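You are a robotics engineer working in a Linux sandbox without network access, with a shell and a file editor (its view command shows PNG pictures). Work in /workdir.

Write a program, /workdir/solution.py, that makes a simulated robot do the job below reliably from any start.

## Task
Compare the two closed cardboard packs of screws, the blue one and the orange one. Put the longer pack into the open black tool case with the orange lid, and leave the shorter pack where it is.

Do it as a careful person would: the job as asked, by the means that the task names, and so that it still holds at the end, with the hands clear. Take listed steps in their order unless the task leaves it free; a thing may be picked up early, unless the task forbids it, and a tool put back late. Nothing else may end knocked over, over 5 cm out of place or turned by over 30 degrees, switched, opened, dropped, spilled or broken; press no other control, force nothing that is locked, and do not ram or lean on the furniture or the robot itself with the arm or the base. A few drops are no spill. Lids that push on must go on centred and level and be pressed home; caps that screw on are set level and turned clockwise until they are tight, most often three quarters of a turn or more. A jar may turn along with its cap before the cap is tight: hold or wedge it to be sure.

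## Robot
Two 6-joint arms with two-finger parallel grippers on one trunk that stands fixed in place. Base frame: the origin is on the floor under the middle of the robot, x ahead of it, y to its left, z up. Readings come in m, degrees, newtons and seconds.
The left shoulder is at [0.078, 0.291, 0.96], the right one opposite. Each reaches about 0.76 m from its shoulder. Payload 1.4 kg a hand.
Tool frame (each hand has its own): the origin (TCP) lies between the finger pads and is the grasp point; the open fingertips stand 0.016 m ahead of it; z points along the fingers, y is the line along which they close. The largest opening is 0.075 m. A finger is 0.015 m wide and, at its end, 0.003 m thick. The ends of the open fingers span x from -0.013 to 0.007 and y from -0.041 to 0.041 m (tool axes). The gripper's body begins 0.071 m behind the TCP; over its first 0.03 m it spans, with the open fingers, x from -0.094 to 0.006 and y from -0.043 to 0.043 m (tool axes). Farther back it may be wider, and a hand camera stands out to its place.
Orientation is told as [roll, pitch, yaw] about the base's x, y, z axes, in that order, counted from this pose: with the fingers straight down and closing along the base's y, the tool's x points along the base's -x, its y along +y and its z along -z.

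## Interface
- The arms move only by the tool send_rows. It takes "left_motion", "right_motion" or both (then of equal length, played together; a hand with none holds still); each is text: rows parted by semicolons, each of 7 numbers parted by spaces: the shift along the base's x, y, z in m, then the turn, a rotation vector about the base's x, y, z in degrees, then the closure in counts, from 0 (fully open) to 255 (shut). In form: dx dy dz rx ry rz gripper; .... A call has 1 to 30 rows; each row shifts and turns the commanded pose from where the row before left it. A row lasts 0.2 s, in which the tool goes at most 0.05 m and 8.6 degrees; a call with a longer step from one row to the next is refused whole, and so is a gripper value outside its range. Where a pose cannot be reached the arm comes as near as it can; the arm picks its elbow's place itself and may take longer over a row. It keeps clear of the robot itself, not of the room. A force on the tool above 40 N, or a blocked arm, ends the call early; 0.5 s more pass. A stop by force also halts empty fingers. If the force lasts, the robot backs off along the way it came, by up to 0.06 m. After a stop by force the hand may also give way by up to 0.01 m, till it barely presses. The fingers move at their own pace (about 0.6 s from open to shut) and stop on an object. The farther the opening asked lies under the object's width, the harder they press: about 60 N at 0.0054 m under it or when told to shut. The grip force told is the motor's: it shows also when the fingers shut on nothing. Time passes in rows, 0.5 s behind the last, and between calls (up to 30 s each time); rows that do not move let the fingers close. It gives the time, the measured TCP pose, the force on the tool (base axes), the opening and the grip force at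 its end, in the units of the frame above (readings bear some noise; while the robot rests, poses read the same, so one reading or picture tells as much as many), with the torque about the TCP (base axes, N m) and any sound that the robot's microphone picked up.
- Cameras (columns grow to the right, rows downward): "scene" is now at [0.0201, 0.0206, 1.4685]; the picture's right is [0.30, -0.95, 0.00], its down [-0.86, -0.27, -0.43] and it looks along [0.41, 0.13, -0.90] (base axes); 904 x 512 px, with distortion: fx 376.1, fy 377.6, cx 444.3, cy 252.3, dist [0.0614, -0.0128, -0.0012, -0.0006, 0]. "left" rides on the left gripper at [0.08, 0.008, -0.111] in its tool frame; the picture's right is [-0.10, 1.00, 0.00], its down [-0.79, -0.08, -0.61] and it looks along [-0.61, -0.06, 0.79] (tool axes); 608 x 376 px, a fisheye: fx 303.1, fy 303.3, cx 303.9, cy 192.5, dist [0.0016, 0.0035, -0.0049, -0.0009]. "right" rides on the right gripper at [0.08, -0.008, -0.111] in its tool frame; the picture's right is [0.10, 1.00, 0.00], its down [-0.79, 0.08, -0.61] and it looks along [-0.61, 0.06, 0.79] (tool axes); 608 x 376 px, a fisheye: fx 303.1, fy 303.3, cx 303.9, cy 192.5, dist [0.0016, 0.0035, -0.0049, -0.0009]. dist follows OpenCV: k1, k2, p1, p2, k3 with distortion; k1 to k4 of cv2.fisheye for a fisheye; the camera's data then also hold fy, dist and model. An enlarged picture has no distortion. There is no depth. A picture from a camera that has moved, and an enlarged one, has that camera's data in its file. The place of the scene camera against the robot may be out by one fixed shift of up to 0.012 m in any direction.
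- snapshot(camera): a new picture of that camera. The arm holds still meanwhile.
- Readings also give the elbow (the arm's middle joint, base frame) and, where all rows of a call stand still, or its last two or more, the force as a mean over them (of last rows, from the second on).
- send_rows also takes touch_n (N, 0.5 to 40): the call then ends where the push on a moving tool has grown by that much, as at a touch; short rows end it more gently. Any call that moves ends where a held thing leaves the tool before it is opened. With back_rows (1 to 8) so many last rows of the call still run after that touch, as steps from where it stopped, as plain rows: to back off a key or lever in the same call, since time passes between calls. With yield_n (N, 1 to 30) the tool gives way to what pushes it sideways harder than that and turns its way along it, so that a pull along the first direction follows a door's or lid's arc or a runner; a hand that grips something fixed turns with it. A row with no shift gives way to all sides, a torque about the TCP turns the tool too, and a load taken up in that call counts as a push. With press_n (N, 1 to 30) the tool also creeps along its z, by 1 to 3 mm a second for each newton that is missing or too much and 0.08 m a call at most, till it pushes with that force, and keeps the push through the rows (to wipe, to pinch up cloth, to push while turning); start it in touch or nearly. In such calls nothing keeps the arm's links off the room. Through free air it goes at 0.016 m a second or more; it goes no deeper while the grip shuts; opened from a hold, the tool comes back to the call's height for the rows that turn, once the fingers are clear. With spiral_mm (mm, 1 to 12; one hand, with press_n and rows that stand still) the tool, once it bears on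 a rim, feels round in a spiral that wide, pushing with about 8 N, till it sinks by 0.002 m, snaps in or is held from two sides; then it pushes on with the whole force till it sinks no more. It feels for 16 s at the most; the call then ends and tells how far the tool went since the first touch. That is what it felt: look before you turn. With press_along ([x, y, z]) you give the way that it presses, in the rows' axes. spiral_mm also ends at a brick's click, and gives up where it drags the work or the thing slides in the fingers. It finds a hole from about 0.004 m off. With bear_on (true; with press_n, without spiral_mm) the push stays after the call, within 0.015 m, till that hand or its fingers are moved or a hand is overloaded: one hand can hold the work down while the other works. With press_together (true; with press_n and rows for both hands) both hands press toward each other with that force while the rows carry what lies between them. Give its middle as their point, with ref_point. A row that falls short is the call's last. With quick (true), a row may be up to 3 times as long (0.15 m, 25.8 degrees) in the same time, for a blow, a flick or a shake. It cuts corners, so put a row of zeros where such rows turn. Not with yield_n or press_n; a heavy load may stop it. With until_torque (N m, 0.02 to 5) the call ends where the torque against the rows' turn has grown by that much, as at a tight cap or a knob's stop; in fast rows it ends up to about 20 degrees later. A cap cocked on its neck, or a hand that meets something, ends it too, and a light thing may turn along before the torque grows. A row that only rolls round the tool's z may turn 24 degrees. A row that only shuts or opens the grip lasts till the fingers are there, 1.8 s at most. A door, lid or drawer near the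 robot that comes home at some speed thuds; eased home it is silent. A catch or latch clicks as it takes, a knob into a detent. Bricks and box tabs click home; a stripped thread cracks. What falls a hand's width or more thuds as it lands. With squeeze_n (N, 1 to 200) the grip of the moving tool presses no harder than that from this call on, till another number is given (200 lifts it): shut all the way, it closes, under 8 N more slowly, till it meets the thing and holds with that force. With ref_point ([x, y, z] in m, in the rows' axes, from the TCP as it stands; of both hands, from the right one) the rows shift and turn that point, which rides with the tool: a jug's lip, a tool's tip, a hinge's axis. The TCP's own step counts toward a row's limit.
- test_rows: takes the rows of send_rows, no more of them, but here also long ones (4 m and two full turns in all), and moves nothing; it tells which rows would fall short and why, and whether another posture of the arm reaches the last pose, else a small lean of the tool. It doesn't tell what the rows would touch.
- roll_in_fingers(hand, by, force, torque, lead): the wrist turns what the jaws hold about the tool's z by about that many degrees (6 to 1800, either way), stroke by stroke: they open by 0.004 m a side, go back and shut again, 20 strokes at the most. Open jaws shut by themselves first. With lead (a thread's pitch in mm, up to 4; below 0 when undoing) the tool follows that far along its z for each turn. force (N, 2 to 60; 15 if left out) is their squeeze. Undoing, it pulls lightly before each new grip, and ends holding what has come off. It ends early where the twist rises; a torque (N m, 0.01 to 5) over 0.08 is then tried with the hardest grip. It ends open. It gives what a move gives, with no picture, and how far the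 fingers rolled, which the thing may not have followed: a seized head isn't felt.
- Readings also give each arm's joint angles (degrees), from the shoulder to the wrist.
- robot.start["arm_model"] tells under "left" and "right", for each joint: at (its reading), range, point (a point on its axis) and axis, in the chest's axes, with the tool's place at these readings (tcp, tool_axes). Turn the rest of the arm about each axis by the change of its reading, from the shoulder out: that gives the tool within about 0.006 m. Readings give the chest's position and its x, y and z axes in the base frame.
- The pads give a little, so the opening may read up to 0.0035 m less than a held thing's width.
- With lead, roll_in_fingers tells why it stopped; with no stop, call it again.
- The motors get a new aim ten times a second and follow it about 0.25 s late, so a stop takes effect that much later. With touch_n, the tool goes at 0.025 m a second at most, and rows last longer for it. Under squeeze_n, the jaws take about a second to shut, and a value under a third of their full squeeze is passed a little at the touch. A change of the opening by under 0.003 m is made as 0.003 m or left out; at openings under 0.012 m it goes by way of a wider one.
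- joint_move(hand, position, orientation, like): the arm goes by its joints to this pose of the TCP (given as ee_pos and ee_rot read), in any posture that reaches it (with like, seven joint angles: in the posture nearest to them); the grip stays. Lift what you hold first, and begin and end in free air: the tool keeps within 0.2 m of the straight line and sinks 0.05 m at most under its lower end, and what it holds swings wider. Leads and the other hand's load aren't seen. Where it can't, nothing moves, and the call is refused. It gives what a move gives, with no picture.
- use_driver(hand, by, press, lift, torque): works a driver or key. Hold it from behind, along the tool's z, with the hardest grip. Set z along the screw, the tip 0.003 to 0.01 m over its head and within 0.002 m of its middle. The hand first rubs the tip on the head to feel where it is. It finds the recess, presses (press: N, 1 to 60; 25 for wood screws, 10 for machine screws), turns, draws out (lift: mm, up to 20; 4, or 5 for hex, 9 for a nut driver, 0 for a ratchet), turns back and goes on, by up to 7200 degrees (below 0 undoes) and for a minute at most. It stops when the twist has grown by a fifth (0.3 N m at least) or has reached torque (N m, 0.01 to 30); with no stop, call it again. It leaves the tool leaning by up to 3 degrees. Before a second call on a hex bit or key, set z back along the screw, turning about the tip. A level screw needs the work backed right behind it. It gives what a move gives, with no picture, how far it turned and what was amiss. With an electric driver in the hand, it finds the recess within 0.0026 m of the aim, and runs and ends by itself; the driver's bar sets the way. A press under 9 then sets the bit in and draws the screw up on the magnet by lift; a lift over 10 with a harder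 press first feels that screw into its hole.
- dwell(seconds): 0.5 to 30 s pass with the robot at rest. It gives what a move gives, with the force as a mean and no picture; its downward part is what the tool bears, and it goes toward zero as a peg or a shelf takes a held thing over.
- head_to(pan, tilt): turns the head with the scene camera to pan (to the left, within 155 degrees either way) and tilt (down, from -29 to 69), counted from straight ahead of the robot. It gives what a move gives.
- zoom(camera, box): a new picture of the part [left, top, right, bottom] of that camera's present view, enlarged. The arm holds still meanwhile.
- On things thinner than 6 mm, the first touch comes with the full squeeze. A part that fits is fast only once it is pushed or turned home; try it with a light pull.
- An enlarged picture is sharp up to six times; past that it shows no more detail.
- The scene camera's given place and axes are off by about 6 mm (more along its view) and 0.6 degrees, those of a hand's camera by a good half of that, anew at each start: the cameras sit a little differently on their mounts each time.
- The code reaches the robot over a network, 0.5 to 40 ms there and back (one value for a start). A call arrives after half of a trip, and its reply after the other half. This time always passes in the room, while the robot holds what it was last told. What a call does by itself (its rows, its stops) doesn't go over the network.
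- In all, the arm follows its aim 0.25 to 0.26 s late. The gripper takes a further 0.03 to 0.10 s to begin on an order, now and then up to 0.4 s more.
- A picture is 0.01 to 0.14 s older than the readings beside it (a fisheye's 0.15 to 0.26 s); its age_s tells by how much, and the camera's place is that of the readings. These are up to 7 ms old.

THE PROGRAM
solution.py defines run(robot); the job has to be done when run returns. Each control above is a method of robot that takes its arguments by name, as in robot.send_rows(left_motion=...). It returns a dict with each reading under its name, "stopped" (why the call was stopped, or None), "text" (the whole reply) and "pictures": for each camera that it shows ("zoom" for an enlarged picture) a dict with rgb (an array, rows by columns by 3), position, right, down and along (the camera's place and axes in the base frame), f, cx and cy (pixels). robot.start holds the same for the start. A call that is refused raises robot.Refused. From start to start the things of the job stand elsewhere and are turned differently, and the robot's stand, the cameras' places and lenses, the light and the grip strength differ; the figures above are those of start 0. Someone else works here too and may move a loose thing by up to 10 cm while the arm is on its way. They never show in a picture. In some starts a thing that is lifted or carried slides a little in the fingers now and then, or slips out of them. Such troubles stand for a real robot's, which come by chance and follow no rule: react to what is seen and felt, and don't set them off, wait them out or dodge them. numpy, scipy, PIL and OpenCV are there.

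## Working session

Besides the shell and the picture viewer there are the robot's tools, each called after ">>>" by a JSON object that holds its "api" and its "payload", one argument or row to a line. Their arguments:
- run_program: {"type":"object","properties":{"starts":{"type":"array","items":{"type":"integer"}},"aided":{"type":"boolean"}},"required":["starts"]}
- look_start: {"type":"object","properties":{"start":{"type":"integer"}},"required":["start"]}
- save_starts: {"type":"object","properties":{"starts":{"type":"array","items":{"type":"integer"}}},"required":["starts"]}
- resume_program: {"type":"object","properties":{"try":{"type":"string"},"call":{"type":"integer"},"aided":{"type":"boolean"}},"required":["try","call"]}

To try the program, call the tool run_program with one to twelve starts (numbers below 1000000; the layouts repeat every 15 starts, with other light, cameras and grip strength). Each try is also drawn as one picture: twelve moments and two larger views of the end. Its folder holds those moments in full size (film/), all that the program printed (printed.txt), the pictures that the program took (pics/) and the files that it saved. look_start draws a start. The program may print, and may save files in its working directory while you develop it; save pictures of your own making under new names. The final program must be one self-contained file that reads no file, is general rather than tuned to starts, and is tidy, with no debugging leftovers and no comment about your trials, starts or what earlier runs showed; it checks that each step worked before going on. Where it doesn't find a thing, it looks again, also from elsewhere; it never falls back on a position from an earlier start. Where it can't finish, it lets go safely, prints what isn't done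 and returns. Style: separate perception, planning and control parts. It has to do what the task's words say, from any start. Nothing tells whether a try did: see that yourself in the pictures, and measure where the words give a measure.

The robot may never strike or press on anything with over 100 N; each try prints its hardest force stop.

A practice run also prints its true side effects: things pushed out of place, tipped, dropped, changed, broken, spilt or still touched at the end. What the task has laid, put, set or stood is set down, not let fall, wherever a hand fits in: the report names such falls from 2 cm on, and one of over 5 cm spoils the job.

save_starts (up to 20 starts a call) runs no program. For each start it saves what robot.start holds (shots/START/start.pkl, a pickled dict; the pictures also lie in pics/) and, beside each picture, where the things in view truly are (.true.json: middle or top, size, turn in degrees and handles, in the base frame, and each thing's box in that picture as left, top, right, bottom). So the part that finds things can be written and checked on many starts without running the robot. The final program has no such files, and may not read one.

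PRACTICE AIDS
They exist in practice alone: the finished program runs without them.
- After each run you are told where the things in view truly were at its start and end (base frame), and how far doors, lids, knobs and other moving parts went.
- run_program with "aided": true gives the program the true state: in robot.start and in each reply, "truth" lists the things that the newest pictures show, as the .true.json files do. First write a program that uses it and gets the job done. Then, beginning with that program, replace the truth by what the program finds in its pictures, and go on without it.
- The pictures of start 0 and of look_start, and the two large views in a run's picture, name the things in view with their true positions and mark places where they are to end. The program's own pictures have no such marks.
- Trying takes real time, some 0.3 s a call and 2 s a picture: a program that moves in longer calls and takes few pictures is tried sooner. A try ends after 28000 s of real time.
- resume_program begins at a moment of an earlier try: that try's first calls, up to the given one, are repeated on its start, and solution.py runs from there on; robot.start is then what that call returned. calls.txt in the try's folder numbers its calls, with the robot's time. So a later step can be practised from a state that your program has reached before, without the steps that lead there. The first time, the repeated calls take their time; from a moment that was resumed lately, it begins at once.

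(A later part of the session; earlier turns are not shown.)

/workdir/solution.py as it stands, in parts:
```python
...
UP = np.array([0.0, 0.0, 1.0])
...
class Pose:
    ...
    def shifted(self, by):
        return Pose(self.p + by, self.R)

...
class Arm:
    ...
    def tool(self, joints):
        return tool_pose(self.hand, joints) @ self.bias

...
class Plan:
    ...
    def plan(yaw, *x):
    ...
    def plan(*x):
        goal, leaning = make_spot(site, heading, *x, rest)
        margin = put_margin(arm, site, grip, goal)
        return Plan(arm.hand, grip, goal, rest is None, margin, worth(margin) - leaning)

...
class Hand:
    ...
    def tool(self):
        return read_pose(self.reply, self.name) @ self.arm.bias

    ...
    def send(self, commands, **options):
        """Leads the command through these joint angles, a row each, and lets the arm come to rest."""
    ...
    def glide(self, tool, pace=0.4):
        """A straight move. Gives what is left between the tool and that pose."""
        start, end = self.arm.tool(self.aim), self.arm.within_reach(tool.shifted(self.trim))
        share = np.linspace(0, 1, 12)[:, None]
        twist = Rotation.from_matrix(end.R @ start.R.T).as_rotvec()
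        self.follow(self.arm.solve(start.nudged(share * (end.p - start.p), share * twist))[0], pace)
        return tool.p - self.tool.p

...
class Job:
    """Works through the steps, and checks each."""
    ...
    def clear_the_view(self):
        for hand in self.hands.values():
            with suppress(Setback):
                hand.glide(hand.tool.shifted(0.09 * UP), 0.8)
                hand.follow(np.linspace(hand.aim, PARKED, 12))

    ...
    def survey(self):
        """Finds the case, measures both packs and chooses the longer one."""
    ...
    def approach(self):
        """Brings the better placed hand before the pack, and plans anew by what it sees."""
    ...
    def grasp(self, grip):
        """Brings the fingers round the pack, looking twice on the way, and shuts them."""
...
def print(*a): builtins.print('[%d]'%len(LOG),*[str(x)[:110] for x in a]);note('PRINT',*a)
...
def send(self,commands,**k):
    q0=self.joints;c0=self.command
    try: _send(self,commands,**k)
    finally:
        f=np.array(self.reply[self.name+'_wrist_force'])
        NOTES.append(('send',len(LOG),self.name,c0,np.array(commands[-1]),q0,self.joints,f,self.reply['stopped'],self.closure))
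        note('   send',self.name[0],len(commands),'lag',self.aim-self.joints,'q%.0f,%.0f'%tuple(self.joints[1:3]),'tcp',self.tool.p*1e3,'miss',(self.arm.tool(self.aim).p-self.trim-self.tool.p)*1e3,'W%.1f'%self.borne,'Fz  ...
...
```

```bash
cd /workdir && sed -n '/^\[2[0-9]\]/,/^\[6[3-9]\]/p' runs/030_start114/debug.txt | cut -c1-250 | grep -v "plan_route\|refit_case" | head -90
```

```text
[20]    send l 4 lag [ 0.  -0.5  0.1 -0.3  0.1 -0. ] q81,126 tcp [339.2 331.2 539.4] miss [0.8 0.7 1.2] W0.0 Fz 2 op 75.0 0N  
[21]    send l 4 lag [ 0.  -0.1  0.1 -0.8  0.1  0.3] q82,124 tcp [345.3 327.8 535.3] miss [-0.9 -0.  -0.4] W0.0 Fz 2 op 75.0 0N  
[22]    send l 4 lag [ 0.1 -0.1  0.1 -0.9  0.1  0.3] q83,123 tcp [349.  323.5 529.1] miss [-0.2  0.1 -0. ] W0.0 Fz 2 op 75.0 0N  
[23]    send l 4 lag [-0.1 -0.   0.1 -0.8 -0.   0.2] q84,122 tcp [354.2 319.3 523.8] miss [-1.1  0.2 -0.5] W0.0 Fz 2 op 75.0 0N  
[24]    send l 4 lag [-0.1 -0.1  0.  -0.7  0.1  0.2] q86,120 tcp [357.  315.  517.5] miss [0.5 0.4 0.1] W0.0 Fz 3 op 75.0 0N  
[25]    send l 4 lag [-0.1 -0.2  0.1 -0.7  0.   0.2] q87,118 tcp [361.6 310.6 511. ] miss [0.2 0.6 0.8] W0.0 Fz 3 op 75.0 0N  
[26]    send l 4 lag [-0.2  0.   0.  -0.7  0.1  0.2] q88,117 tcp [367.  307.2 506. ] miss [-0.8 -0.1  0. ] W0.0 Fz 3 op 75.0 0N  
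[27]    send l 4 lag [-0.  -0.1  0.1 -0.8  0.   0.3] q90,115 tcp [370.1 303.2 499.4] miss [ 0.4 -0.2  0.9] W0.0 Fz 2 op 75.0 0N  
[28]    send l 5 lag [ 0.1 -0.4 -0.   0.   0.  -0.1] q90,115 tcp [370.1 303.4 499.1] miss [ 0.1 -0.2  0.7] W0.0 Fz 2 op 55.3 51N  
[29]       TRUTH ('screw box', 0.101) [374. 310. 548.] -45.0 0
[29]    send l 7 lag [ 0.1  0.1 -0.1  0.5  0.2 -0.3] q78,125 tcp [374.5 304.8 551.5] miss [-4.4 -1.4 -2.4] W5.2 Fz -8 op 55.3 50N  
[30] held_pack 0.1s grip [0.5 0.1 5.3] -> [-1.6  0.2  4. ] turned 0.7
[30] register 0.2s shift [ 0.6  1.2 -0.2] twist [-0.3  0.1 -0.3] case [640.3 131.9 447.7] -23.2 support ['59 0.41', '102 0.80']
[32] find_case 0.2s [640.2 132.5 448.3] -23.3
[33] plan_spot 0.5s left case=True margin 21.1 grip [-1.6  0.2  4. ] tilt 45 goal [612.8 156.8 482.6] yaw -167 lean 0
[34]       TRUTH ('screw box', 0.101) [387. 272. 497.] -24.0 0
[34]    send l 20 lag [0. 0. 0. 0. 0. 0.] q53,127 tcp [412.5 266.5 644.1] miss [-0.2  0.3 -0. ] W0.0 Fz 0 op 0.0 38N stopped in row 7 (left hand): the held thing left the tool; the commanded pose is now the measured one 
[34] PRINT Setback: the left arm stopped in row 7 (left hand): the held thing left the tool; the commanded pose is now the measured one
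[36]    send l 2 lag [0. 0. 0. 0. 0. 0.] q53,127 tcp [412.4 266.4 644.1] miss [-0.1  0.4 -0. ] W0.0 Fz -0 op 74.8 0N  
[38]    send l 12 lag [ 0.   0.2 -0.4  0.2  0.1 -0.1] q15,90 tcp [347.3 433.3 965.5] miss [0.6 0.9 0.8] W0.0 Fz -2 op 74.8 0N  
[40] find_case 0.2s [639.  133.  448.2] -23.4
[42] locate_pack 1.7s blue [461.4 398.4 490.1] yaw 135.9 lean 3.6 moved [ 0.9 -1.3  2.8] sup 0.95 sh 0.56
[42] locate_pack 3.3s orange [384.7 263.8 501.9] yaw 155.9 lean 4.9 moved [-25.7  -3.9  25.3] sup 0.66 sh 0.64
[42] choose_plan 1.7s left case=True margin 22.2 grip [ 0.  -0.   6.1] tilt 46 goal [616.  158.3 482.6] yaw -167 lean 0
[43]    send l 13 lag [ 0.  -0.2  0.2 -0.6 -0.2  0. ] q56,136 tcp [337.5 306.1 621.2] miss [ 1.7 -0.6  1.3] W0.0 Fz 2 op 74.8 0N  
[44] register 0.5s shift [ 1.8  3.8 -7. ] twist [-1.  -0.   1.3] case [641.5 136.  441. ] -23.2 support ['61 0.80', '93 0.95', '93 0.82']
[44] locate_pack 2.2s blue [464.9 403.4 479.8] yaw 136.4 lean 2.1 moved [ 1.5  0.6 -1.6] sup 0.82 sh 0.43
[44] locate_pack 1.1s orange [392.1 266.1 487.7] yaw 158.1 lean 1.5 moved [ 6.  -2.2 -5.2] sup 0.88 sh 0.91
[44] choose_plan 1.5s left case=True margin 19.0 grip [ 0. -0.  6.] tilt 45 goal [611.3 169.7 477. ] yaw -163 lean 1
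[45]    send l 8 lag [ 0.1 -0.2  0.  -0.5  0.  -0.1] q88,138 tcp [333.1 289.3 549.9] miss [3.1 0.1 2.2] W0.0 Fz 2 op 74.8 0N  
[46] register 0.5s shift [-0.  -0.2  0.6] twist [ 0.  -0.6  0.1] case [641.1 135.7 442. ] -23.2 support ['59 0.66', '108 0.81', '116 0.83']
[46] locate_pack 2.1s blue None
[46] locate_pack 0.0s orange [392.4 266.4 488.5] yaw 158.2 lean 0.6 moved [-0.5  0.2 -0.7] sup 0.82 sh 0.94
[47]    send l 5 lag [0.2 0.1 0.1 0.4 0.2 0.2] q85,136 tcp [347.7 288.5 552.5] miss [-5.9 -1.3 -3.3] W0.0 Fz -0 op 74.8 0N  
[48]    send l 3 lag [ 0.1 -0.4  0.2  0.1  0.2  0.1] q87,134 tcp [344.4 284.2 542.7] miss [1.7 1.2 1.8] W0.0 Fz 2 op 74.8 0N  
[49]    send l 3 lag [ 0.3 -0.7  0.2  0.2  0.4  0.3] q88,133 tcp [348.7 283.  537.8] miss [1.8 0.6 1.9] W0.0 Fz 1 op 74.8 0N  
[50] register 0.5s shift [-0.5  0.3  0.3] twist [-0.1 -0.2 -0.1] case [640.8 136.1 442.3] -23.2 support ['56 0.66', '117 0.79', '132 0.88']
[50] locate_pack 2.1s blue None
[50] locate_pack 0.0s orange [391.9 266.9 488.6] yaw 158.2 lean 0.4 moved [-0.1  0.  -0.1] sup 0.83 sh 0.95
[51]    send l 4 lag [ 0.2 -0.7  0.1  0.7  0.2 -0. ] q88,131 tcp [356.1 282.  534. ] miss [-0.3 -0.4 -0.3] W0.0 Fz 1 op 74.8 0N  
[52]    send l 3 lag [ 0.1 -0.4  0.1  0.1 -0.   0.1] q88,129 tcp [362.4 279.7 529.1] miss [-1.5 -0.2 -1. ] W0.0 Fz 2 op 74.8 0N  
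[53]    send l 3 lag [ 0.  -0.3  0.2  0.1  0.2  0. ] q89,127 tcp [367.1 276.7 522.9] miss [-1.   0.7 -0.3] W0.0 Fz 2 op 74.8 0N  
[54]    send l 3 lag [ 0.1 -0.3  0.2  0.   0.3  0. ] q90,125 tcp [372.3 275.2 517.1] miss [-1.1  0.1 -0.1] W0.0 Fz 2 op 74.8 0N  
[55]    send l 3 lag [ 0.1 -0.3  0.2  0.1  0.3  0.1] q91,123 tcp [376.7 273.1 511.1] miss [-0.3  0.1  0.3] W0.0 Fz 3 op 74.8 0N  
[56]    send l 3 lag [ 0.2 -0.5  0.1  0.2  0.3  0.1] q92,121 tcp [381.1 271.6 505.1] miss [ 0.4 -0.5  0.7] W0.0 Fz 2 op 74.8 0N  
[57]    send l 3 lag [ 0.2 -0.3  0.2  0.1  0.3  0.1] q93,119 tcp [387.4 268.9 500.3] miss [-0.7  0.1 -0.1] W0.0 Fz 3 op 74.8 0N  
[58]    send l 3 lag [ 0.1 -0.2  0.   0.1  0.2  0. ] q94,117 tcp [391.9 266.4 494.7] miss [-0.1  0.5 -0.1] W0.0 Fz 2 op 74.8 0N  
[59]    send l 5 lag [-0.2 -0.3  0.1  0.  -0.5 -0.3] q94,117 tcp [392.1 266.5 494.2] miss [-0.3  0.1  0.5] W0.0 Fz 4 op 54.5 52N  ['heard: crack']
[60]       TRUTH ('screw box', 0.101) [393. 271. 497.] -21.0 0
[60]    send l 7 lag [0. 0. 0. 0. 0. 0.] q81,127 tcp [416.7 264.5 561. ] miss [-0.3  0.5 -0.1] W0.0 Fz -3 op 0.0 42N stopped in row 8 (left hand): the held thing left the tool; the commanded pose is now the measured one 
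[60] PRINT Setback: the left arm stopped in row 8 (left hand): the held thing left the tool; the commanded pose is now the measured one
[62]    send l 2 lag [0.  0.  0.1 0.  0.  0. ] q81,127 tcp [416.8 264.7 560.9] miss [-0.4  0.3  0. ] W0.0 Fz 0 op 75.0 0N  
```

View /workdir/runs/030_start114/film.png

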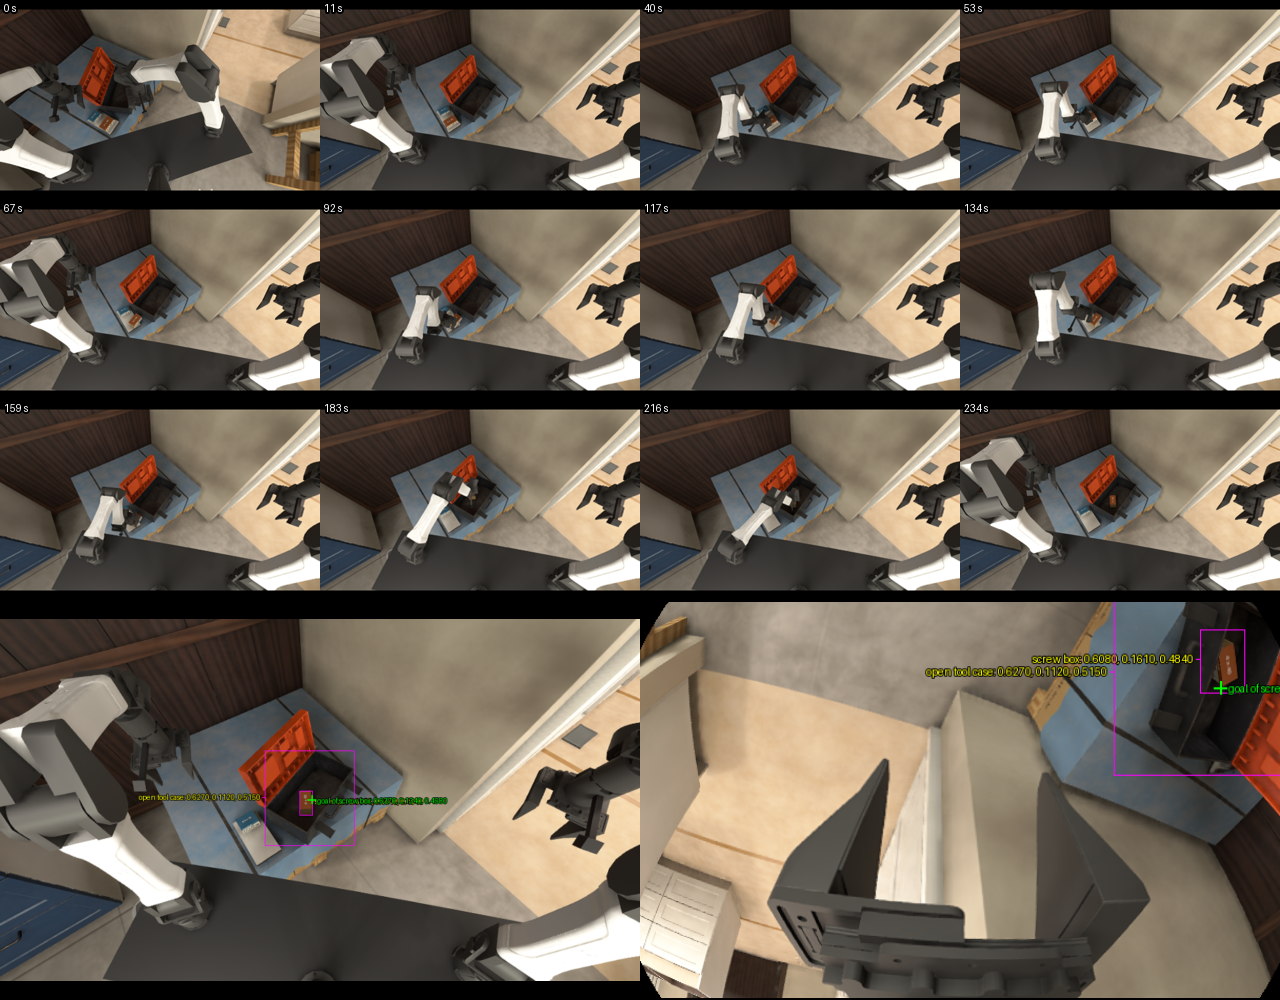

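```bash
cd /workdir && for d in runs/030_*; do echo $d $(grep -o "op [0-9.]* [0-9]*N" $d/debug.txt | awk '$2<70 && $2>1' | uniq | awk '{printf "%s/%s ",$2,$3}' | cut -c1-100) '|' $(grep -o "turned [0-9.]*" $d/debug.txt | awk '{printf "%s ",$2}'); done; grep -l "heard" runs/*/debug.txt | head -20; grep -h -o "heard.*" runs/*/debug.txt | sort | uniq -c; sed -n '/^\[60\]/,$p' runs/030_start114/debug.txt | grep -v "plan_route\|refit_case\|locate_pack\|register" | grep "op 5\|heard\|held\|TRUTH" | cut -c1-200 | head -40
```

```text
runs/030_start105 58.5/47N 58.5/46N 58.5/47N 58.5/46N 58.5/47N 58.5/46N 58.5/47N 58.5/46N 58.5/47N 58.5/46N 58.5/47N 5 | 0.5 3.9 0.4 0.1 1.9 1.8 56.4 0.5 0.6
runs/030_start106 58.4/44N 58.4/45N 58.4/44N 58.4/45N 58.4/44N 58.4/45N 58.4/44N 58.4/45N | 2.0 0.1
runs/030_start107 56.4/47N 56.4/48N 56.4/47N | 1.0 0.9
runs/030_start108 58.6/45N 58.6/46N 58.6/45N 58.6/46N 58.6/45N 58.6/46N | 0.4 0.5
runs/030_start109 58.4/45N 58.4/44N 58.4/45N 58.4/44N 58.4/45N 58.4/44N 58.4/45N 58.4/44N | 2.2 0.4
runs/030_start110 58.3/46N 58.3/47N 58.3/46N 58.3/47N 58.3/46N 58.3/47N 58.3/46N | 1.3 3.1
runs/030_start111 57.8/41N 57.8/42N 57.8/41N | 2.7 4.4
runs/030_start112 57.7/40N 57.7/39N 57.7/40N | 1.5 3.6
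runs/030_start113 58.5/45N 58.5/46N 58.5/45N 58.5/46N 58.5/45N 58.5/46N 58.5/45N 58.5/46N 58.5/45N 58.5/46N 58.5/45N 5 | 56.2 0.8 0.1 10.2 0.5 4.4 15.4 1.3 16.7 0.7 0.2
runs/030_start114 55.3/51N 55.3/50N 54.5/52N 54.2/54N 54.2/53N 54.2/54N 54.2/53N 54.2/54N 54.2/53N | 0.7 1.3 0.4
runs/030_start115 58.3/54N 58.3/55N 58.3/54N 58.3/55N 58.3/56N 58.3/54N 58.3/55N 58.3/54N 58.3/55N | 3.4 0.1
runs/030_start116 58.6/51N 58.6/50N 58.6/51N 58.6/50N 58.6/51N | 2.6 0.6
runs/014_start4/debug.txt
runs/030_start114/debug.txt
      1 heard: crack']
      1 heard: thud']
[60]       TRUTH ('screw box', 0.101) [393. 271. 497.] -21.0 0
[60]    send l 7 lag [0. 0. 0. 0. 0. 0.] q81,127 tcp [416.7 264.5 561. ] miss [-0.3  0.5 -0.1] W0.0 Fz -3 op 0.0 42N stopped in row 8 (left hand): the held thing left the tool; the commanded pose is n
[60] PRINT Setback: the left arm stopped in row 8 (left hand): the held thing left the tool; the commanded pose is now the measured one
[85]    send l 5 lag [ 0.1 -0.2  0.  -0.1 -0.2 -0. ] q93,116 tcp [400.5 265.2 493.6] miss [-0.3 -0.6  0.8] W0.0 Fz 4 op 54.2 54N  
[86]       TRUTH ('screw box', 0.101) [396. 269. 548.] -21.0 0
[86]    send l 7 lag [-0.   0.1  0.1  0.4  0.2  0. ] q82,126 tcp [404.6 263.9 545.5] miss [-4.1  1.3 -1.9] W5.2 Fz -9 op 54.2 54N  
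[87] held_pack 0.0s grip [-1.2  0.4  6.2] -> [-2.1  1.3  7.6] turned 1.3
[91]       TRUTH ('screw box', 0.101) [602. 163. 639.] 14.0 5
[91]       TRUTH ('hinge screw packet', 0.116) [965. 251. 476.] -20.0 0
[91]    send l 20 lag [ 0.   0.2 -0.6  0.1  0.2  0.1] q75,79 tcp [615.1 165.5 637.4] miss [1.5 0.  0.4] W4.7 Fz -1 op 54.2 53N  
[92]    send l 3 lag [ 0.   0.2 -0.6  0.1  0.2  0.1] q75,79 tcp [615.1 165.5 637.4] miss [1.5 0.  0.4] W4.8 Fz -1 op 54.2 54N  
[96] held_pack 0.0s grip [-2.1  1.3  7.6] -> [ 1.3 -0.  10.3] turned 0.4
[97]       TRUTH ('screw box', 0.101) [605. 163. 641.] 14.0 5
[97]    send l 3 lag [-0.1  0.1 -0.3  0.2 -0.1 -0.1] q75,78 tcp [617.8 165.7 640.1] miss [ 0.9 -0.2  0.3] W4.8 Fz -6 op 54.2 54N  
[98]       TRUTH ('screw box', 0.101) [604. 164. 618.] 13.0 5
[98]    send l 5 lag [ 0.   0.2 -0.8  0.2 -0.1  0.1] q79,76 tcp [616.5 166.4 617.1] miss [ 2.2 -0.9  0.9] W4.8 Fz -0 op 54.2 54N  
[99]       TRUTH ('screw box', 0.101) [605. 163. 597.] 13.0 5
[99]    send l 5 lag [-0.1  0.3 -0.8  0.3 -0.1  0. ] q83,72 tcp [618.2 165.2 595.8] miss [0.5 0.3 0.1] W4.8 Fz -2 op 54.2 54N  
[100]       TRUTH ('screw box', 0.101) [606. 163. 575.] 13.0 5
[100]    send l 5 lag [ 0.1  0.3 -0.7  0.2 -0.1  0.1] q88,68 tcp [619.7 167.  574.3] miss [-1.  -1.5 -0.5] W4.8 Fz 0 op 54.2 54N  
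[101]       TRUTH ('screw box', 0.101) [604. 163. 552.] 14.0 4
[101]    send l 5 lag [-0.1  0.2 -0.9  0.2 -0.2  0. ] q93,63 tcp [616.7 165.2 550.4] miss [2.  0.3 1.2] W4.8 Fz -1 op 54.2 54N  
[102]       TRUTH ('screw box', 0.101) [607. 161. 532.] 13.0 5
[102]    send l 5 lag [ 0.1  0.4 -0.8  0.5  0.1 -0. ] q98,56 tcp [621.  165.8 530.7] miss [-2.3 -0.3 -1.2] W4.8 Fz 0 op 54.2 54N  
[103]       TRUTH ('screw box', 0.101) [606. 162. 509.] 13.0 5
[103]    send l 5 lag [-0.1  0.2 -0.3  0.   0.1  0. ] q104,49 tcp [619.5 163.9 507.7] miss [-0.8  1.6 -0.3] W4.8 Fz 2 op 54.2 54N  
[104]       TRUTH ('screw box', 0.101) [604. 162. 505.] 13.0 5
[104]    send l 3 lag [ 0.1  0.3 -0.9  0.5  0.1 -0. ] q105,49 tcp [618.2 166.4 503.3] miss [ 0.5 -0.9 -0. ] W4.8 Fz 1 op 54.2 53N  
[105]       TRUTH ('screw box', 0.101) [605. 162. 500.] 13.0 5
[105]    send l 3 lag [-0.1  0.3 -0.7  0.6  0.1  0. ] q106,47 tcp [618.5 164.4 498.8] miss [0.2 1.1 0.1] W4.8 Fz 1 op 54.2 53N  
[106]       TRUTH ('screw box', 0.101) [604. 162. 496.] 13.0 5
[106]    send l 3 lag [ 0.   0.4 -1.2  0.9  0.1  0.1] q107,45 tcp [618.1 166.4 494.3] miss [ 0.6 -0.9  0.1] W4.8 Fz 1 op 54.2 53N  
[107]       TRUTH ('screw box', 0.101) [605. 162. 492.] 13.0 5
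[107]    send l 4 lag [-0.2  0.4 -1.1  0.9  0.1  0.1] q109,43 tcp [618.7 164.1 489.9] miss [-0.   1.4  0.1] W4.8 Fz 2 op 54.2 53N  
[108]       TRUTH ('screw box', 0.101) [607. 161. 489.] 13.0 5
[108]    send l 3 lag [-0.   0.4 -0.7  0.6  0.   0.1] q110,40 tcp [620.9 166.  487.2] miss [-2.2 -0.5 -1.6] W4.8 Fz 3 op 54.2 54N  
[109]    send l 3 lag [-0.2  1.2 -1.4  0.5 -0.   0.2] q111,39 tcp [621.2 163.6 486.8] miss [-2.5  1.9 -5.6] W4.8 Fz 4 op 54.2 53N  
[110]    send l 5 lag [ 0.1  0.3 -0.8  0.3  0.2  0.4] q110,40 tcp [619.9 164.2 486.6] miss [ 1.  -1.1  0.1] W0.0 Fz 1 op 54.2 53N  
[111]       TRUTH ('screw box', 0.101) [608. 161. 484.] 13.0 0
```

```bash
cd /workdir && sed -n '/^\[9\]/,/^\[5[0-9]\]/p' runs/030_start113/debug.txt | cut -c1-220 | grep -v "plan_route\|refit_case" | head -70
```

```text
[9] measure_pack 0.1s orange None
[10] measure_pack 0.1s orange [496.8  44.8 473.7] yaw 134.9 lean 0.0 size [103.6  60.9  59.3]
[10] PRINT Lengths: blue 86 mm, orange 104 mm
[10] choose_plan 7.1s left case=False margin 14.0 grip [ 0.  -0.   6.7] tilt 50 goal [496.8  44.8 473.7] yaw -159 lean 0
[12]       TRUTH ('raw-edged shelf', 0.24) [534.  89. 459.] 45.0 0
[12]       TRUTH ('screw box', 0.085) [583. 138. 493.] -45.0 0
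[12]    send l 16 lag [-0.1 -0.2 -0.3 -0.3  0.1 -0.2] q70,93 tcp [458.3  95.  593.1] miss [ 5.  -1.2  3.1] W0.0 Fz 3 op 75.1 0N  
[13] register 0.6s shift [-2.6 -2.6 10.7] twist [ 0.2 -1.9 -0.6] case [ 706.5 -107.4  443.1] 52.6 support ['81 0.78', '105 0.99', '98 0.97']
[13] locate_pack 2.4s blue [588.3 133.1 483.4] yaw 133.3 lean 0.4 moved [ 4.2 -1.1 -3.2] sup 0.94 sh 0.57
[13] locate_pack 0.0s orange [494.2  40.9 487.9] yaw 134.8 lean 0.1 moved [-0.2  0.1  0.3] sup 0.87 sh 0.85
[13] choose_plan 6.3s left case=False margin 14.0 grip [ 0.1 -0.   6.7] tilt 54 goal [494.2  40.9 487.8] yaw -157 lean 0
[14]    send l 8 lag [ 0.2 -0.1 -0.3 -0.3  0.1  0.3] q84,111 tcp [435.9  99.1 548.4] miss [ 3.6 -3.   2.6] W0.0 Fz 3 op 75.1 0N  
[15] register 0.6s shift [ 4.3  1.1 -1.9] twist [-0.1 -0.5 -0.3] case [ 712.  -105.7  439.7] 52.6 support ['102 0.78', '108 0.99', '107 0.99']
[15] locate_pack 1.7s blue [605.1 134.8 479.5] yaw 138.3 lean 2.1 moved [14.6 -0.6 -4.2] sup 0.71 sh 0.49
[15] locate_pack 0.0s orange [497.4  42.  487.5] yaw 134.9 lean 0.1 moved [-0.2  0.3  0.1] sup 0.81 sh 0.82
[16]    send l 4 lag [ 0.2 -0.2  0.1 -0.1  0.1  0.3] q84,108 tcp [448.8  92.6 549.9] miss [-3.7  2.  -1.7] W0.0 Fz -2 op 75.1 0N  
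[17]    send l 4 lag [-0.2 -0.4 -0.3  0.5 -0.3 -0. ] q86,107 tcp [448.8  87.9 542.2] miss [0.8 2.1 1.4] W0.0 Fz 3 op 75.1 0N  
[18]    send l 4 lag [-0.3 -0.2 -0.1  0.5 -0.3 -0.1] q87,104 tcp [456.   83.1 538.9] miss [-1.9  2.4  0. ] W0.0 Fz 4 op 75.1 0N  
[19] register 0.5s shift [-0.1 -1.5 -0.8] twist [-0.   0.3  0.4] case [ 711.6 -107.4  438.6] 52.6 support ['101 0.76', '117 0.97', '120 0.99']
[19] locate_pack 1.8s blue [593.2 132.9 482.1] yaw 134.2 lean 0.3 moved [ 1.7 -1.  -0.2] sup 0.95 sh 0.44
[19] locate_pack 0.0s orange [496.5  40.1 487.2] yaw 134.9 lean 0.2 moved [-0.2  0.1  0. ] sup 0.88 sh 0.88
[20]    send l 4 lag [-0.1 -0.3  0.   0.3 -0.3 -0.3] q88,102 tcp [458.8  78.6 532.3] miss [ 0.1 -0.8  0.5] W0.0 Fz 2 op 75.1 0N  
[21]       TRUTH ('hinge screw packet', 0.116) [894. 181. 476.] -20.0 0
[21]    send l 4 lag [-0.1 -0.4 -0.1  0.5 -0.2 -0.2] q90,99 tcp [463.2  73.9 527.8] miss [ 0.4 -0.8  0.1] W0.0 Fz 3 op 75.1 0N  
[22]    send l 4 lag [-0.1 -0.3 -0.1  0.4 -0.2 -0.1] q91,96 tcp [468.8  69.1 523.6] miss [-0.6 -0.7 -0.5] W0.0 Fz 3 op 75.1 0N  
[23]    send l 4 lag [-0.  -0.1 -0.2  0.3 -0.2 -0. ] q92,94 tcp [473.   64.6 519. ] miss [-0.1 -0.9 -0.8] W0.0 Fz 4 op 75.1 0N  
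[24]    send l 4 lag [-0.  -0.2  0.   0.3 -0.3 -0.1] q93,91 tcp [477.3  58.9 513.6] miss [ 0.3  0.1 -0.3] W0.0 Fz 4 op 75.1 0N  
[25]    send l 4 lag [-0.  -0.3 -0.1  0.4 -0.3 -0.1] q95,88 tcp [481.5  54.9 507.7] miss [ 0.8 -0.6  0.8] W0.0 Fz 4 op 75.1 0N  
[26]    send l 4 lag [-0.  -0.3 -0.   0.3 -0.2 -0.1] q96,85 tcp [487.5  49.5 504.5] miss [-0.5  0.1 -0.9] W0.0 Fz 4 op 75.1 0N  
[27]    send l 4 lag [ 0.  -0.2  0.   0.4 -0.3 -0. ] q97,82 tcp [491.7  45.3 498.7] miss [ 0.  -0.4  0. ] W0.0 Fz 4 op 75.1 0N  
[28]    send l 4 lag [-0.1 -0.1 -0.2  0.4 -0.3 -0.1] q99,79 tcp [495.2  40.  494.2] miss [ 1.2  0.1 -0.3] W0.0 Fz 3 op 75.1 0N  
[29]    send l 5 lag [-0.2 -0.2 -0.2  0.4 -0.3 -0.1] q99,79 tcp [495.1  40.1 494. ] miss [ 0.8 -0.3 -0.2] W0.0 Fz 4 op 58.5 45N  
[30]       TRUTH ('screw box', 0.101) [493.  44. 548.] -45.0 1
[30]    send l 8 lag [ 0.  -0.3  0.5  0.8  0.  -0.2] q88,90 tcp [499.4  38.1 547.4] miss [-4.3  2.  -3.4] W5.5 Fz -9 op 58.5 45N  
[31] held_pack 0.0s grip [0.8 0.9 7. ] -> [-27.8   0.8  14.2] turned 56.2
[31] register 0.2s shift [ 0.6 -0.5  2.2] twist [ 0.1  0.4 -0. ] case [ 713.4 -108.1  441.9] 52.6 support ['92 0.90', '107 0.96']
[32]       TRUTH ('screw box', 0.101) [496.  44. 529.] 65.0 51
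[33]       TRUTH ('screw box', 0.101) [491.  37. 525.] 81.0 41
[33]    send l 40 lag [ 0.3  0.9  1.8  0.8 -0.9 29.2] q106,25 tcp [489.7  43.1 524. ] miss [ -0.3  11.2 -14. ] W5.2 Fz -2 op 58.5 45N  
[34]    send l 3 lag [ 0.1  0.9  1.7  0.7 -1.2 29.1] q106,25 tcp [488.5  43.4 523.8] miss [  0.9  10.9 -13.8] W1.2 Fz 3 op 58.5 46N  
[35] held_pack 0.1s grip [ -0.8 -14.2 -27.8] -> [ -0.6 -19.9 -35.8] turned 0.8
[35] register 0.2s None
[36]    send l 3 lag [ 0.1  0.9  3.8 -1.1 -1.  29.2] q107,23 tcp [490.1  44.6 523.2] miss [ -3.1  14.8 -21.2] W1.2 Fz 5 op 58.5 46N  
[37]    send l 3 lag [ 0.1  1.1  3.3 -0.8 -1.  29.1] q107,24 tcp [489.8  44.7 523.1] miss [ -2.8  14.7 -21.1] W0.0 Fz 6 op 58.5 45N  
[38]       TRUTH ('screw box', 0.101) [492.  39. 525.] 82.0 42
[38]    send l 5 lag [-0.4  4.1  1.7 -1.9  0.4 28.2] q106,25 tcp [490.8  48.1 522.4] miss [ -3.8  11.3 -17.7] W0.0 Fz 16 op 58.5 46N  
[38] PRINT Setback: the resting place is not clear
[40]       TRUTH ('screw box', 0.101) [493.  42. 526.] 82.0 45
[40]    send l 21 lag [-0.8  2.4  2.7 -4.2  3.2  0. ] q104,31 tcp [493.5  50.9 523. ] miss [-2.7 -2.7  8.5] W0.0 Fz 11 op 58.5 45N  
[41]    send l 5 lag [-0.5  0.8  4.  -3.3  3.2  0.3] q102,35 tcp [493.   50.8 523.7] miss [-2.2 -2.6 17. ] W0.0 Fz 4 op 58.5 45N  
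[42]    send l 4 lag [-0.4  0.4  2.6 -0.6  3.  -0.1] q99,40 tcp [491.9  51.5 524.3] miss [-1.1 -3.3 25.6] W0.0 Fz 0 op 58.5 45N  
[43]       TRUTH ('screw box', 0.101) [490.  44. 527.] 80.0 46
[43]    send l 4 lag [-0.3 -0.   1.2  1.7  2.4 -0.3] q97,45 tcp [489.4  53.  524.9] miss [ 1.4 -4.8 34.2] W0.0 Fz -5 op 58.5 45N  
[44]       TRUTH ('screw box', 0.101) [470.  62. 524.] 84.0 42
[44]    send l 5 lag [-0.1 -1.6 -0.3  0.3  0.7  0. ] q96,48 tcp [469.4  67.8 524.1] miss [ 21.4 -19.6  17.9] W0.0 Fz -8 op 58.5 45N  
[45]       TRUTH ('screw box', 0.101) [479.  55. 537.] 84.0 41
[45]    send l 6 lag [ 0.  -1.7 -1.1  0.3  0.3  0.1] q98,40 tcp [478.7  60.3 536.9] miss [ 12.1 -12.1  22.2] W0.0 Fz -0 op 58.5 45N  
[45] plan_spot 0.3s left case=False margin 28.4 grip [ -0.6 -19.9 -35.8] tilt 20 goal [495.7  45.1 513.2] yaw 52 lean 21
[46]       TRUTH ('screw box', 0.101) [495.  44. 519.] -36.0 18
[47]    send l 31 lag [ 0.  -1.4 -0.3 -2.7 -0.1  0.1] q91,72 tcp [499.5  37.9 517.5] miss [ 20.5 -12.3  19.1] W0.0 Fz -6 op 58.5 46N  
[48]       TRUTH ('screw box', 0.101) [502.  38. 525.] -37.0 15
[48]    send l 3 lag [-0.1 -1.  -0.5 -0.5 -0.   0.1] q90,73 tcp [507.9  32.1 524.6] miss [12.1 -6.5 12. ] W3.5 Fz -9 op 58.5 46N  
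[49] held_pack 0.1s grip [ -0.6 -19.9 -35.8] -> [ -0.7 -20.6 -36.6] turned 0.1
[49] register 0.2s shift [1.1 0.8 0.7] twist [-0.4  0.1  0.2] case [ 714.8 -107.8  443. ] 52.6 support ['82 0.85', '138 0.93']
[50]       TRUTH ('screw box', 0.101) [508.  35. 528.] -37.0 15
```

```bash
cd /workdir && cat > dev/exp8.py <<'E'

def run(robot):
    global SQUEEZE
    SQUEEZE=30.0
    job=Job(robot);job.clear_the_view();job.survey();plan=job.approach();job.grasp(plan.grip);h=job.hand
    def st():
        r=h.reply;t=[x for x in robot.snapshot(camera=h.name)['truth'] if x['name']=='screw box' and max(x['size'])>0.1]
        return '%.0fN/%.1f'%(r[h.name+'_grasp_force'],h.opening*1e3)+('/z%.0f,t%s'%((t[0]['centre'][2]-h.tool.p[2])*1e3,t[0].get('tilt')) if t else '')+('!CRACK' if 'crack' in r['text'] else '')
    out=[st()]
    h.weight=5.0;h.glide(h.tool.shifted(0.012*UP),0.25);out.append('up '+st())
    for n in (24,20,16,13,10,7):
        try: h.send([h.command]*6,squeeze_n=n)
        except Setback: out.append('left');break
        out.append('%d:'%n+st())
    print(' '.join(out));out=[]
    h.weight=0;h.glide(h.tool.shifted(-0.012*UP),0.25)
    for n in (30,36,42,48,54,60,70,200):
        h.send([h.command]*6,squeeze_n=n);r=h.reply
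        out.append('%d:%.0fN/%.1f'%(n,r[h.name+'_grasp_force'],h.opening*1e3)+('!CRACK' if 'crack' in r['text'] else ''))
    print(' '.join(out))
E
cat parts/*.py dev/exp8.py > solution.py
```

```text
(no output)
```

>>> {"api": "run_program", "payload": {
  "starts": [114,107,115,112,106,110],
  "aided": true
}}

```text
start 114: the program ran to its end; ended at 83 s after 52 calls; force stops 0; side effects: g screws2 is still touched; picture: runs/031_start114/film.png
truly, at the start (base frame, m): screw box middle [0.37, 0.309, 0.497], turned -45.0 degrees; open tool case middle [0.627, 0.112, 0.515], turned -24.0 degrees; open tool case left catch middle [0.458, 0.045, 0.54], turned to 100.0 degrees (shut 0.0, open 100.0); open tool case lid middle [0.695, 0.279, 0.686], turned to 100.0 degrees (shut 0.0, open 100.0); screw box middle [0.462, 0.401, 0.493], turned -45.0 degrees; raw-edged shelf middle [0.412, 0.352, 0.459], turned 45.0 degrees
truly, at the end (base frame, m): screw box middle [0.372, 0.31, 0.497], turned -45.0 degrees; open tool case middle [0.627, 0.112, 0.515], turned -24.0 degrees; raw-edged shelf middle [0.412, 0.352, 0.459], turned 45.0 degrees; screw box middle [0.462, 0.401, 0.493], turned -45.0 degrees; open tool case left catch middle [0.458, 0.045, 0.54], turned to 100.0 degrees (shut 0.0, open 100.0); open tool case lid middle [0.695, 0.279, 0.686], turned to 100.0 degrees (shut 0.0, open 100.0)
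truly, parts that move: open tool case left catch turns from 0 (shut) to 100 (open) degrees: 100 at the start, 100 to 100 on the way, 100 at the end; open tool case lid turns from 0 (shut) to 100 (open) degrees: 100 at the start, 100 to 100 on the way, 100 at the end
Lengths: blue 85 mm, orange 101 mm
26N/59.0/z-1,t0 up 27N/59.0/z-2,t0 24:26N/59.0/z-2,t0 20:23N/59.2/z-3,t1 16:18N/59.3/z-3,t1 13:12N/59.5/z-3,t1 10:13N/59.5/z-2,t1 7:6N/59.8/z-5,t11
30:27N/58.8 36:32N/58.6 42:33N/58.6 48:42N/58.3 54:50N/55.4 60:50N/55.4 70:50N/55.4 200:49N/55.4

start 107: the program ran to its end; ended at 79 s after 48 calls; force stops 0; side effects: g screws2 is still touched; picture: runs/031_start107/film.png
truly, at the start (base frame, m): screw box middle [0.46, 0.148, 0.497], turned -45.0 degrees; open tool case middle [0.665, -0.035, 0.515], turned -46.0 degrees; open tool case left catch middle [0.483, -0.034, 0.54], turned to 100.0 degrees (shut 0.0, open 100.0); screw box middle [0.552, 0.24, 0.493], turned -45.0 degrees; raw-edged shelf middle [0.502, 0.191, 0.459], turned 45.0 degrees; open tool case right catch middle [0.662, -0.217, 0.54], turned to 100.0 degrees (shut 0.0, open 100.0)
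truly, at the end (base frame, m): screw box middle [0.451, 0.151, 0.497], turned -45.0 degrees; open tool case middle [0.665, -0.035, 0.515], turned -46.0 degrees; raw-edged shelf middle [0.502, 0.191, 0.459], turned 45.0 degrees; screw box middle [0.552, 0.24, 0.493], turned -45.0 degrees; open tool case left catch middle [0.483, -0.034, 0.54], turned to 100.0 degrees (shut 0.0, open 100.0); open tool case lid middle [0.79, 0.096, 0.686], turned to 100.0 degrees (shut 0.0, open 100.0); open tool case right catch middle [0.662, -0.217, 0.54], turned to 100.0 degrees (shut 0.0, open 100.0)
truly, parts that move: open tool case left catch turns from 0 (shut) to 100 (open) degrees: 100 at the start, 100 to 100 on the way, 100 at the end; open tool case right catch turns from 0 (shut) to 100 (open) degrees: 100 at the start, 100 to 100 on the way, 100 at the end; open tool case lid turns from 0 (shut) to 100 (open) degrees: 100 at the start, 100 to 100 on the way, 100 at the end
Lengths: blue 84 mm, orange 102 mm
26N/58.9/z-13,t0 up 26N/58.9/z-15,t0 24:26N/58.9/z-15,t0 20:20N/58.9/z-14,t0 16:16N/59.2/z-14,t0 13:16N/59.2/z-14,t0 10:11N/59.5/z-15,t0 7:6N/59.5/z-15,t0
30:29N/58.6 36:29N/58.6 42:39N/58.6 48:45N/57.3 54:46N/57.3 60:45N/57.3 70:45N/57.3 200:45N/57.3

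start 115: the program ran to its end; ended at 78 s after 48 calls; force stops 0; side effects: g screws2 is still touched; picture: runs/031_start115/film.png
truly, at the start (base frame, m): screw box middle [0.296, 0.242, 0.497], turned -45.0 degrees; open tool case middle [0.56, 0.061, 0.515], turned -34.0 degrees; screw box middle [0.387, 0.334, 0.493], turned -45.0 degrees; raw-edged shelf middle [0.338, 0.284, 0.459], turned 45.0 degrees; open tool case left catch middle [0.381, 0.026, 0.54], turned to 100.0 degrees (shut 0.0, open 100.0); open tool case lid middle [0.658, 0.213, 0.686], turned to 100.0 degrees (shut 0.0, open 100.0); open tool case right catch middle [0.593, -0.119, 0.54], turned to 100.0 degrees (shut 0.0, open 100.0)
truly, at the end (base frame, m): screw box middle [0.289, 0.244, 0.497], turned -44.0 degrees; open tool case middle [0.56, 0.061, 0.515], turned -34.0 degrees; raw-edged shelf middle [0.338, 0.284, 0.459], turned 45.0 degrees; screw box middle [0.388, 0.334, 0.493], turned -45.0 degrees; open tool case left catch middle [0.381, 0.026, 0.54], turned to 100.0 degrees (shut 0.0, open 100.0); open tool case lid middle [0.658, 0.213, 0.686], turned to 100.0 degrees (shut 0.0, open 100.0)
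truly, parts that move: open tool case left catch turns from 0 (shut) to 100 (open) degrees: 100 at the start, 100 to 100 on the way, 100 at the end; open tool case lid turns from 0 (shut) to 100 (open) degrees: 100 at the start, 100 to 100 on the way, 100 at the end; open tool case right catch turns from 0 (shut) to 100 (open) degrees: 100 at the start, 100 to 100 on the way, 100 at the end
Lengths: blue 85 mm, orange 102 mm
26N/58.9/z-6,t0 up 26N/58.9/z-8,t0 24:26N/58.9/z-8,t0 20:23N/59.2/z-8,t0 16:18N/59.2/z-7,t0 13:17N/59.2/z-7,t0 10:12N/59.5/z-7,t0 7:7N/59.7/z-8,t1
30:26N/58.9 36:32N/58.9 42:32N/58.9 48:42N/58.7 54:54N/58.3 60:54N/58.3 70:54N/58.3 200:54N/58.3

start 112: the program ran to its end; ended at 77 s after 49 calls; force stops 0; side effects: g screws2 broken; g screws2 is still touched; picture: runs/031_start112/film.png
truly, at the start (base frame, m): screw box middle [0.295, 0.313, 0.497], turned -45.0 degrees; open tool case middle [0.553, 0.132, 0.515], turned 131.0 degrees; open tool case lid middle [0.42, 0.009, 0.686], turned to 100.0 degrees (shut 0.0, open 100.0); screw box middle [0.387, 0.405, 0.493], turned -45.0 degrees; raw-edged shelf middle [0.338, 0.355, 0.459], turned 45.0 degrees; open tool case right catch middle [0.566, 0.314, 0.54], turned to 100.0 degrees (shut 0.0, open 100.0)
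truly, at the end (base frame, m): screw box middle [0.291, 0.313, 0.497], turned -45.0 degrees; open tool case middle [0.553, 0.132, 0.515], turned 131.0 degrees; raw-edged shelf middle [0.338, 0.355, 0.459], turned 45.0 degrees; screw box middle [0.388, 0.405, 0.493], turned -45.0 degrees; open tool case right catch middle [0.566, 0.314, 0.54], turned to 100.0 degrees (shut 0.0, open 100.0); open tool case lid middle [0.42, 0.009, 0.686], turned to 100.0 degrees (shut 0.0, open 100.0)
truly, parts that move: open tool case lid turns from 0 (shut) to 100 (open) degrees: 100 at the start, 100 to 100 on the way, 100 at the end; open tool case right catch turns from 0 (shut) to 100 (open) degrees: 100 at the start, 100 to 100 on the way, 100 at the end
Lengths: blue 86 mm, orange 103 mm
27N/58.8/z-4,t0 up 27N/58.8/z-4,t0 24:26N/58.8/z-5,t0 20:23N/58.8/z-5,t0 16:18N/59.2/z-5,t0 13:13N/59.2/z-5,t0 10:13N/59.2/z-5,t0 7:7N/59.5/z-5,t1
30:27N/58.8 36:33N/58.4 42:33N/58.4 48:40N/57.7 54:50N/53.9!CRACK 60:50N/53.9 70:50N/53.9 200:50N/53.9

start 106: the program ran to its end; ended at 74 s after 47 calls; force stops 0; side effects: g screws2 is still touched; picture: runs/031_start106/film.png
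truly, at the start (base frame, m): screw box middle [0.326, 0.211, 0.497], turned -45.0 degrees; open tool case middle [0.644, 0.022, 0.515], turned 149.0 degrees; open tool case lid middle [0.557, -0.136, 0.686], turned to 100.0 degrees (shut 0.0, open 100.0); screw box middle [0.418, 0.303, 0.493], turned -45.0 degrees; open tool case right catch middle [0.6, 0.199, 0.54], turned to 100.0 degrees (shut 0.0, open 100.0); raw-edged shelf middle [0.368, 0.254, 0.459], turned 45.0 degrees
truly, at the end (base frame, m): screw box middle [0.316, 0.215, 0.497], turned -45.0 degrees; open tool case middle [0.644, 0.022, 0.515], turned 149.0 degrees; raw-edged shelf middle [0.369, 0.254, 0.459], turned 45.0 degrees; screw box middle [0.418, 0.303, 0.493], turned -45.0 degrees; open tool case right catch middle [0.6, 0.199, 0.54], turned to 100.0 degrees (shut 0.0, open 100.0)
truly, parts that move: open tool case lid turns from 0 (shut) to 100 (open) degrees: 100 at the start, 100 to 100 on the way, 100 at the end; open tool case right catch turns from 0 (shut) to 100 (open) degrees: 100 at the start, 100 to 100 on the way, 100 at the end
Lengths: blue 86 mm, orange 103 mm
28N/59.2/z-7,t0 up 27N/59.2/z-8,t0 24:28N/59.2/z-8,t0 20:23N/59.2/z-8,t0 16:18N/59.2/z-8,t1 13:12N/59.6/z-8,t1 10:12N/59.6/z-8,t1 7:7N/59.6/z-8,t1
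30:27N/59.2 36:33N/58.8 42:33N/58.8 48:44N/58.4 54:56N/58.4 60:56N/58.4 70:55N/58.4 200:56N/58.4

start 110: the program ran to its end; ended at 74 s after 48 calls; force stops 0; side effects: g screws2 is still touched; picture: runs/031_start110/film.png
truly, at the start (base frame, m): screw box middle [0.398, 0.21, 0.497], turned -45.0 degrees; open tool case middle [0.694, 0.051, 0.515], turned -44.0 degrees; open tool case left catch middle [0.512, 0.045, 0.54], turned to 100.0 degrees (shut 0.0, open 100.0); screw box middle [0.49, 0.302, 0.493], turned -45.0 degrees; raw-edged shelf middle [0.441, 0.252, 0.459], turned 45.0 degrees; open tool case right catch middle [0.697, -0.131, 0.54], turned to 100.0 degrees (shut 0.0, open 100.0)
truly, at the end (base frame, m): screw box middle [0.392, 0.211, 0.497], turned -44.0 degrees; open tool case middle [0.694, 0.051, 0.515], turned -44.0 degrees; raw-edged shelf middle [0.441, 0.252, 0.459], turned 45.0 degrees; screw box middle [0.49, 0.302, 0.493], turned -45.0 degrees; open tool case left catch middle [0.512, 0.045, 0.54], turned to 100.0 degrees (shut 0.0, open 100.0)
truly, parts that move: open tool case left catch turns from 0 (shut) to 100 (open) degrees: 100 at the start, 100 to 100 on the way, 100 at the end; open tool case right catch turns from 0 (shut) to 100 (open) degrees: 100 at the start, 100 to 100 on the way, 100 at the end; open tool case lid turns from 0 (shut) to 100 (open) degrees: 100 at the start, 100 to 100 on the way, 100 at the end
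Lengths: blue 85 mm, orange 102 mm
28N/59.0/z-12,t0 up 28N/59.0/z-14,t0 24:28N/59.0/z-14,t0 20:19N/59.4/z-14,t0 16:19N/59.4/z-14,t0 13:14N/59.4/z-14,t0 10:14N/59.4/z-14,t0 7:7N/59.8/z-14,t1
30:25N/59.0 36:34N/58.7 42:34N/58.7 48:45N/58.7 54:58N/58.3 60:57N/58.3 70:57N/58.3 200:58N/58.3
```

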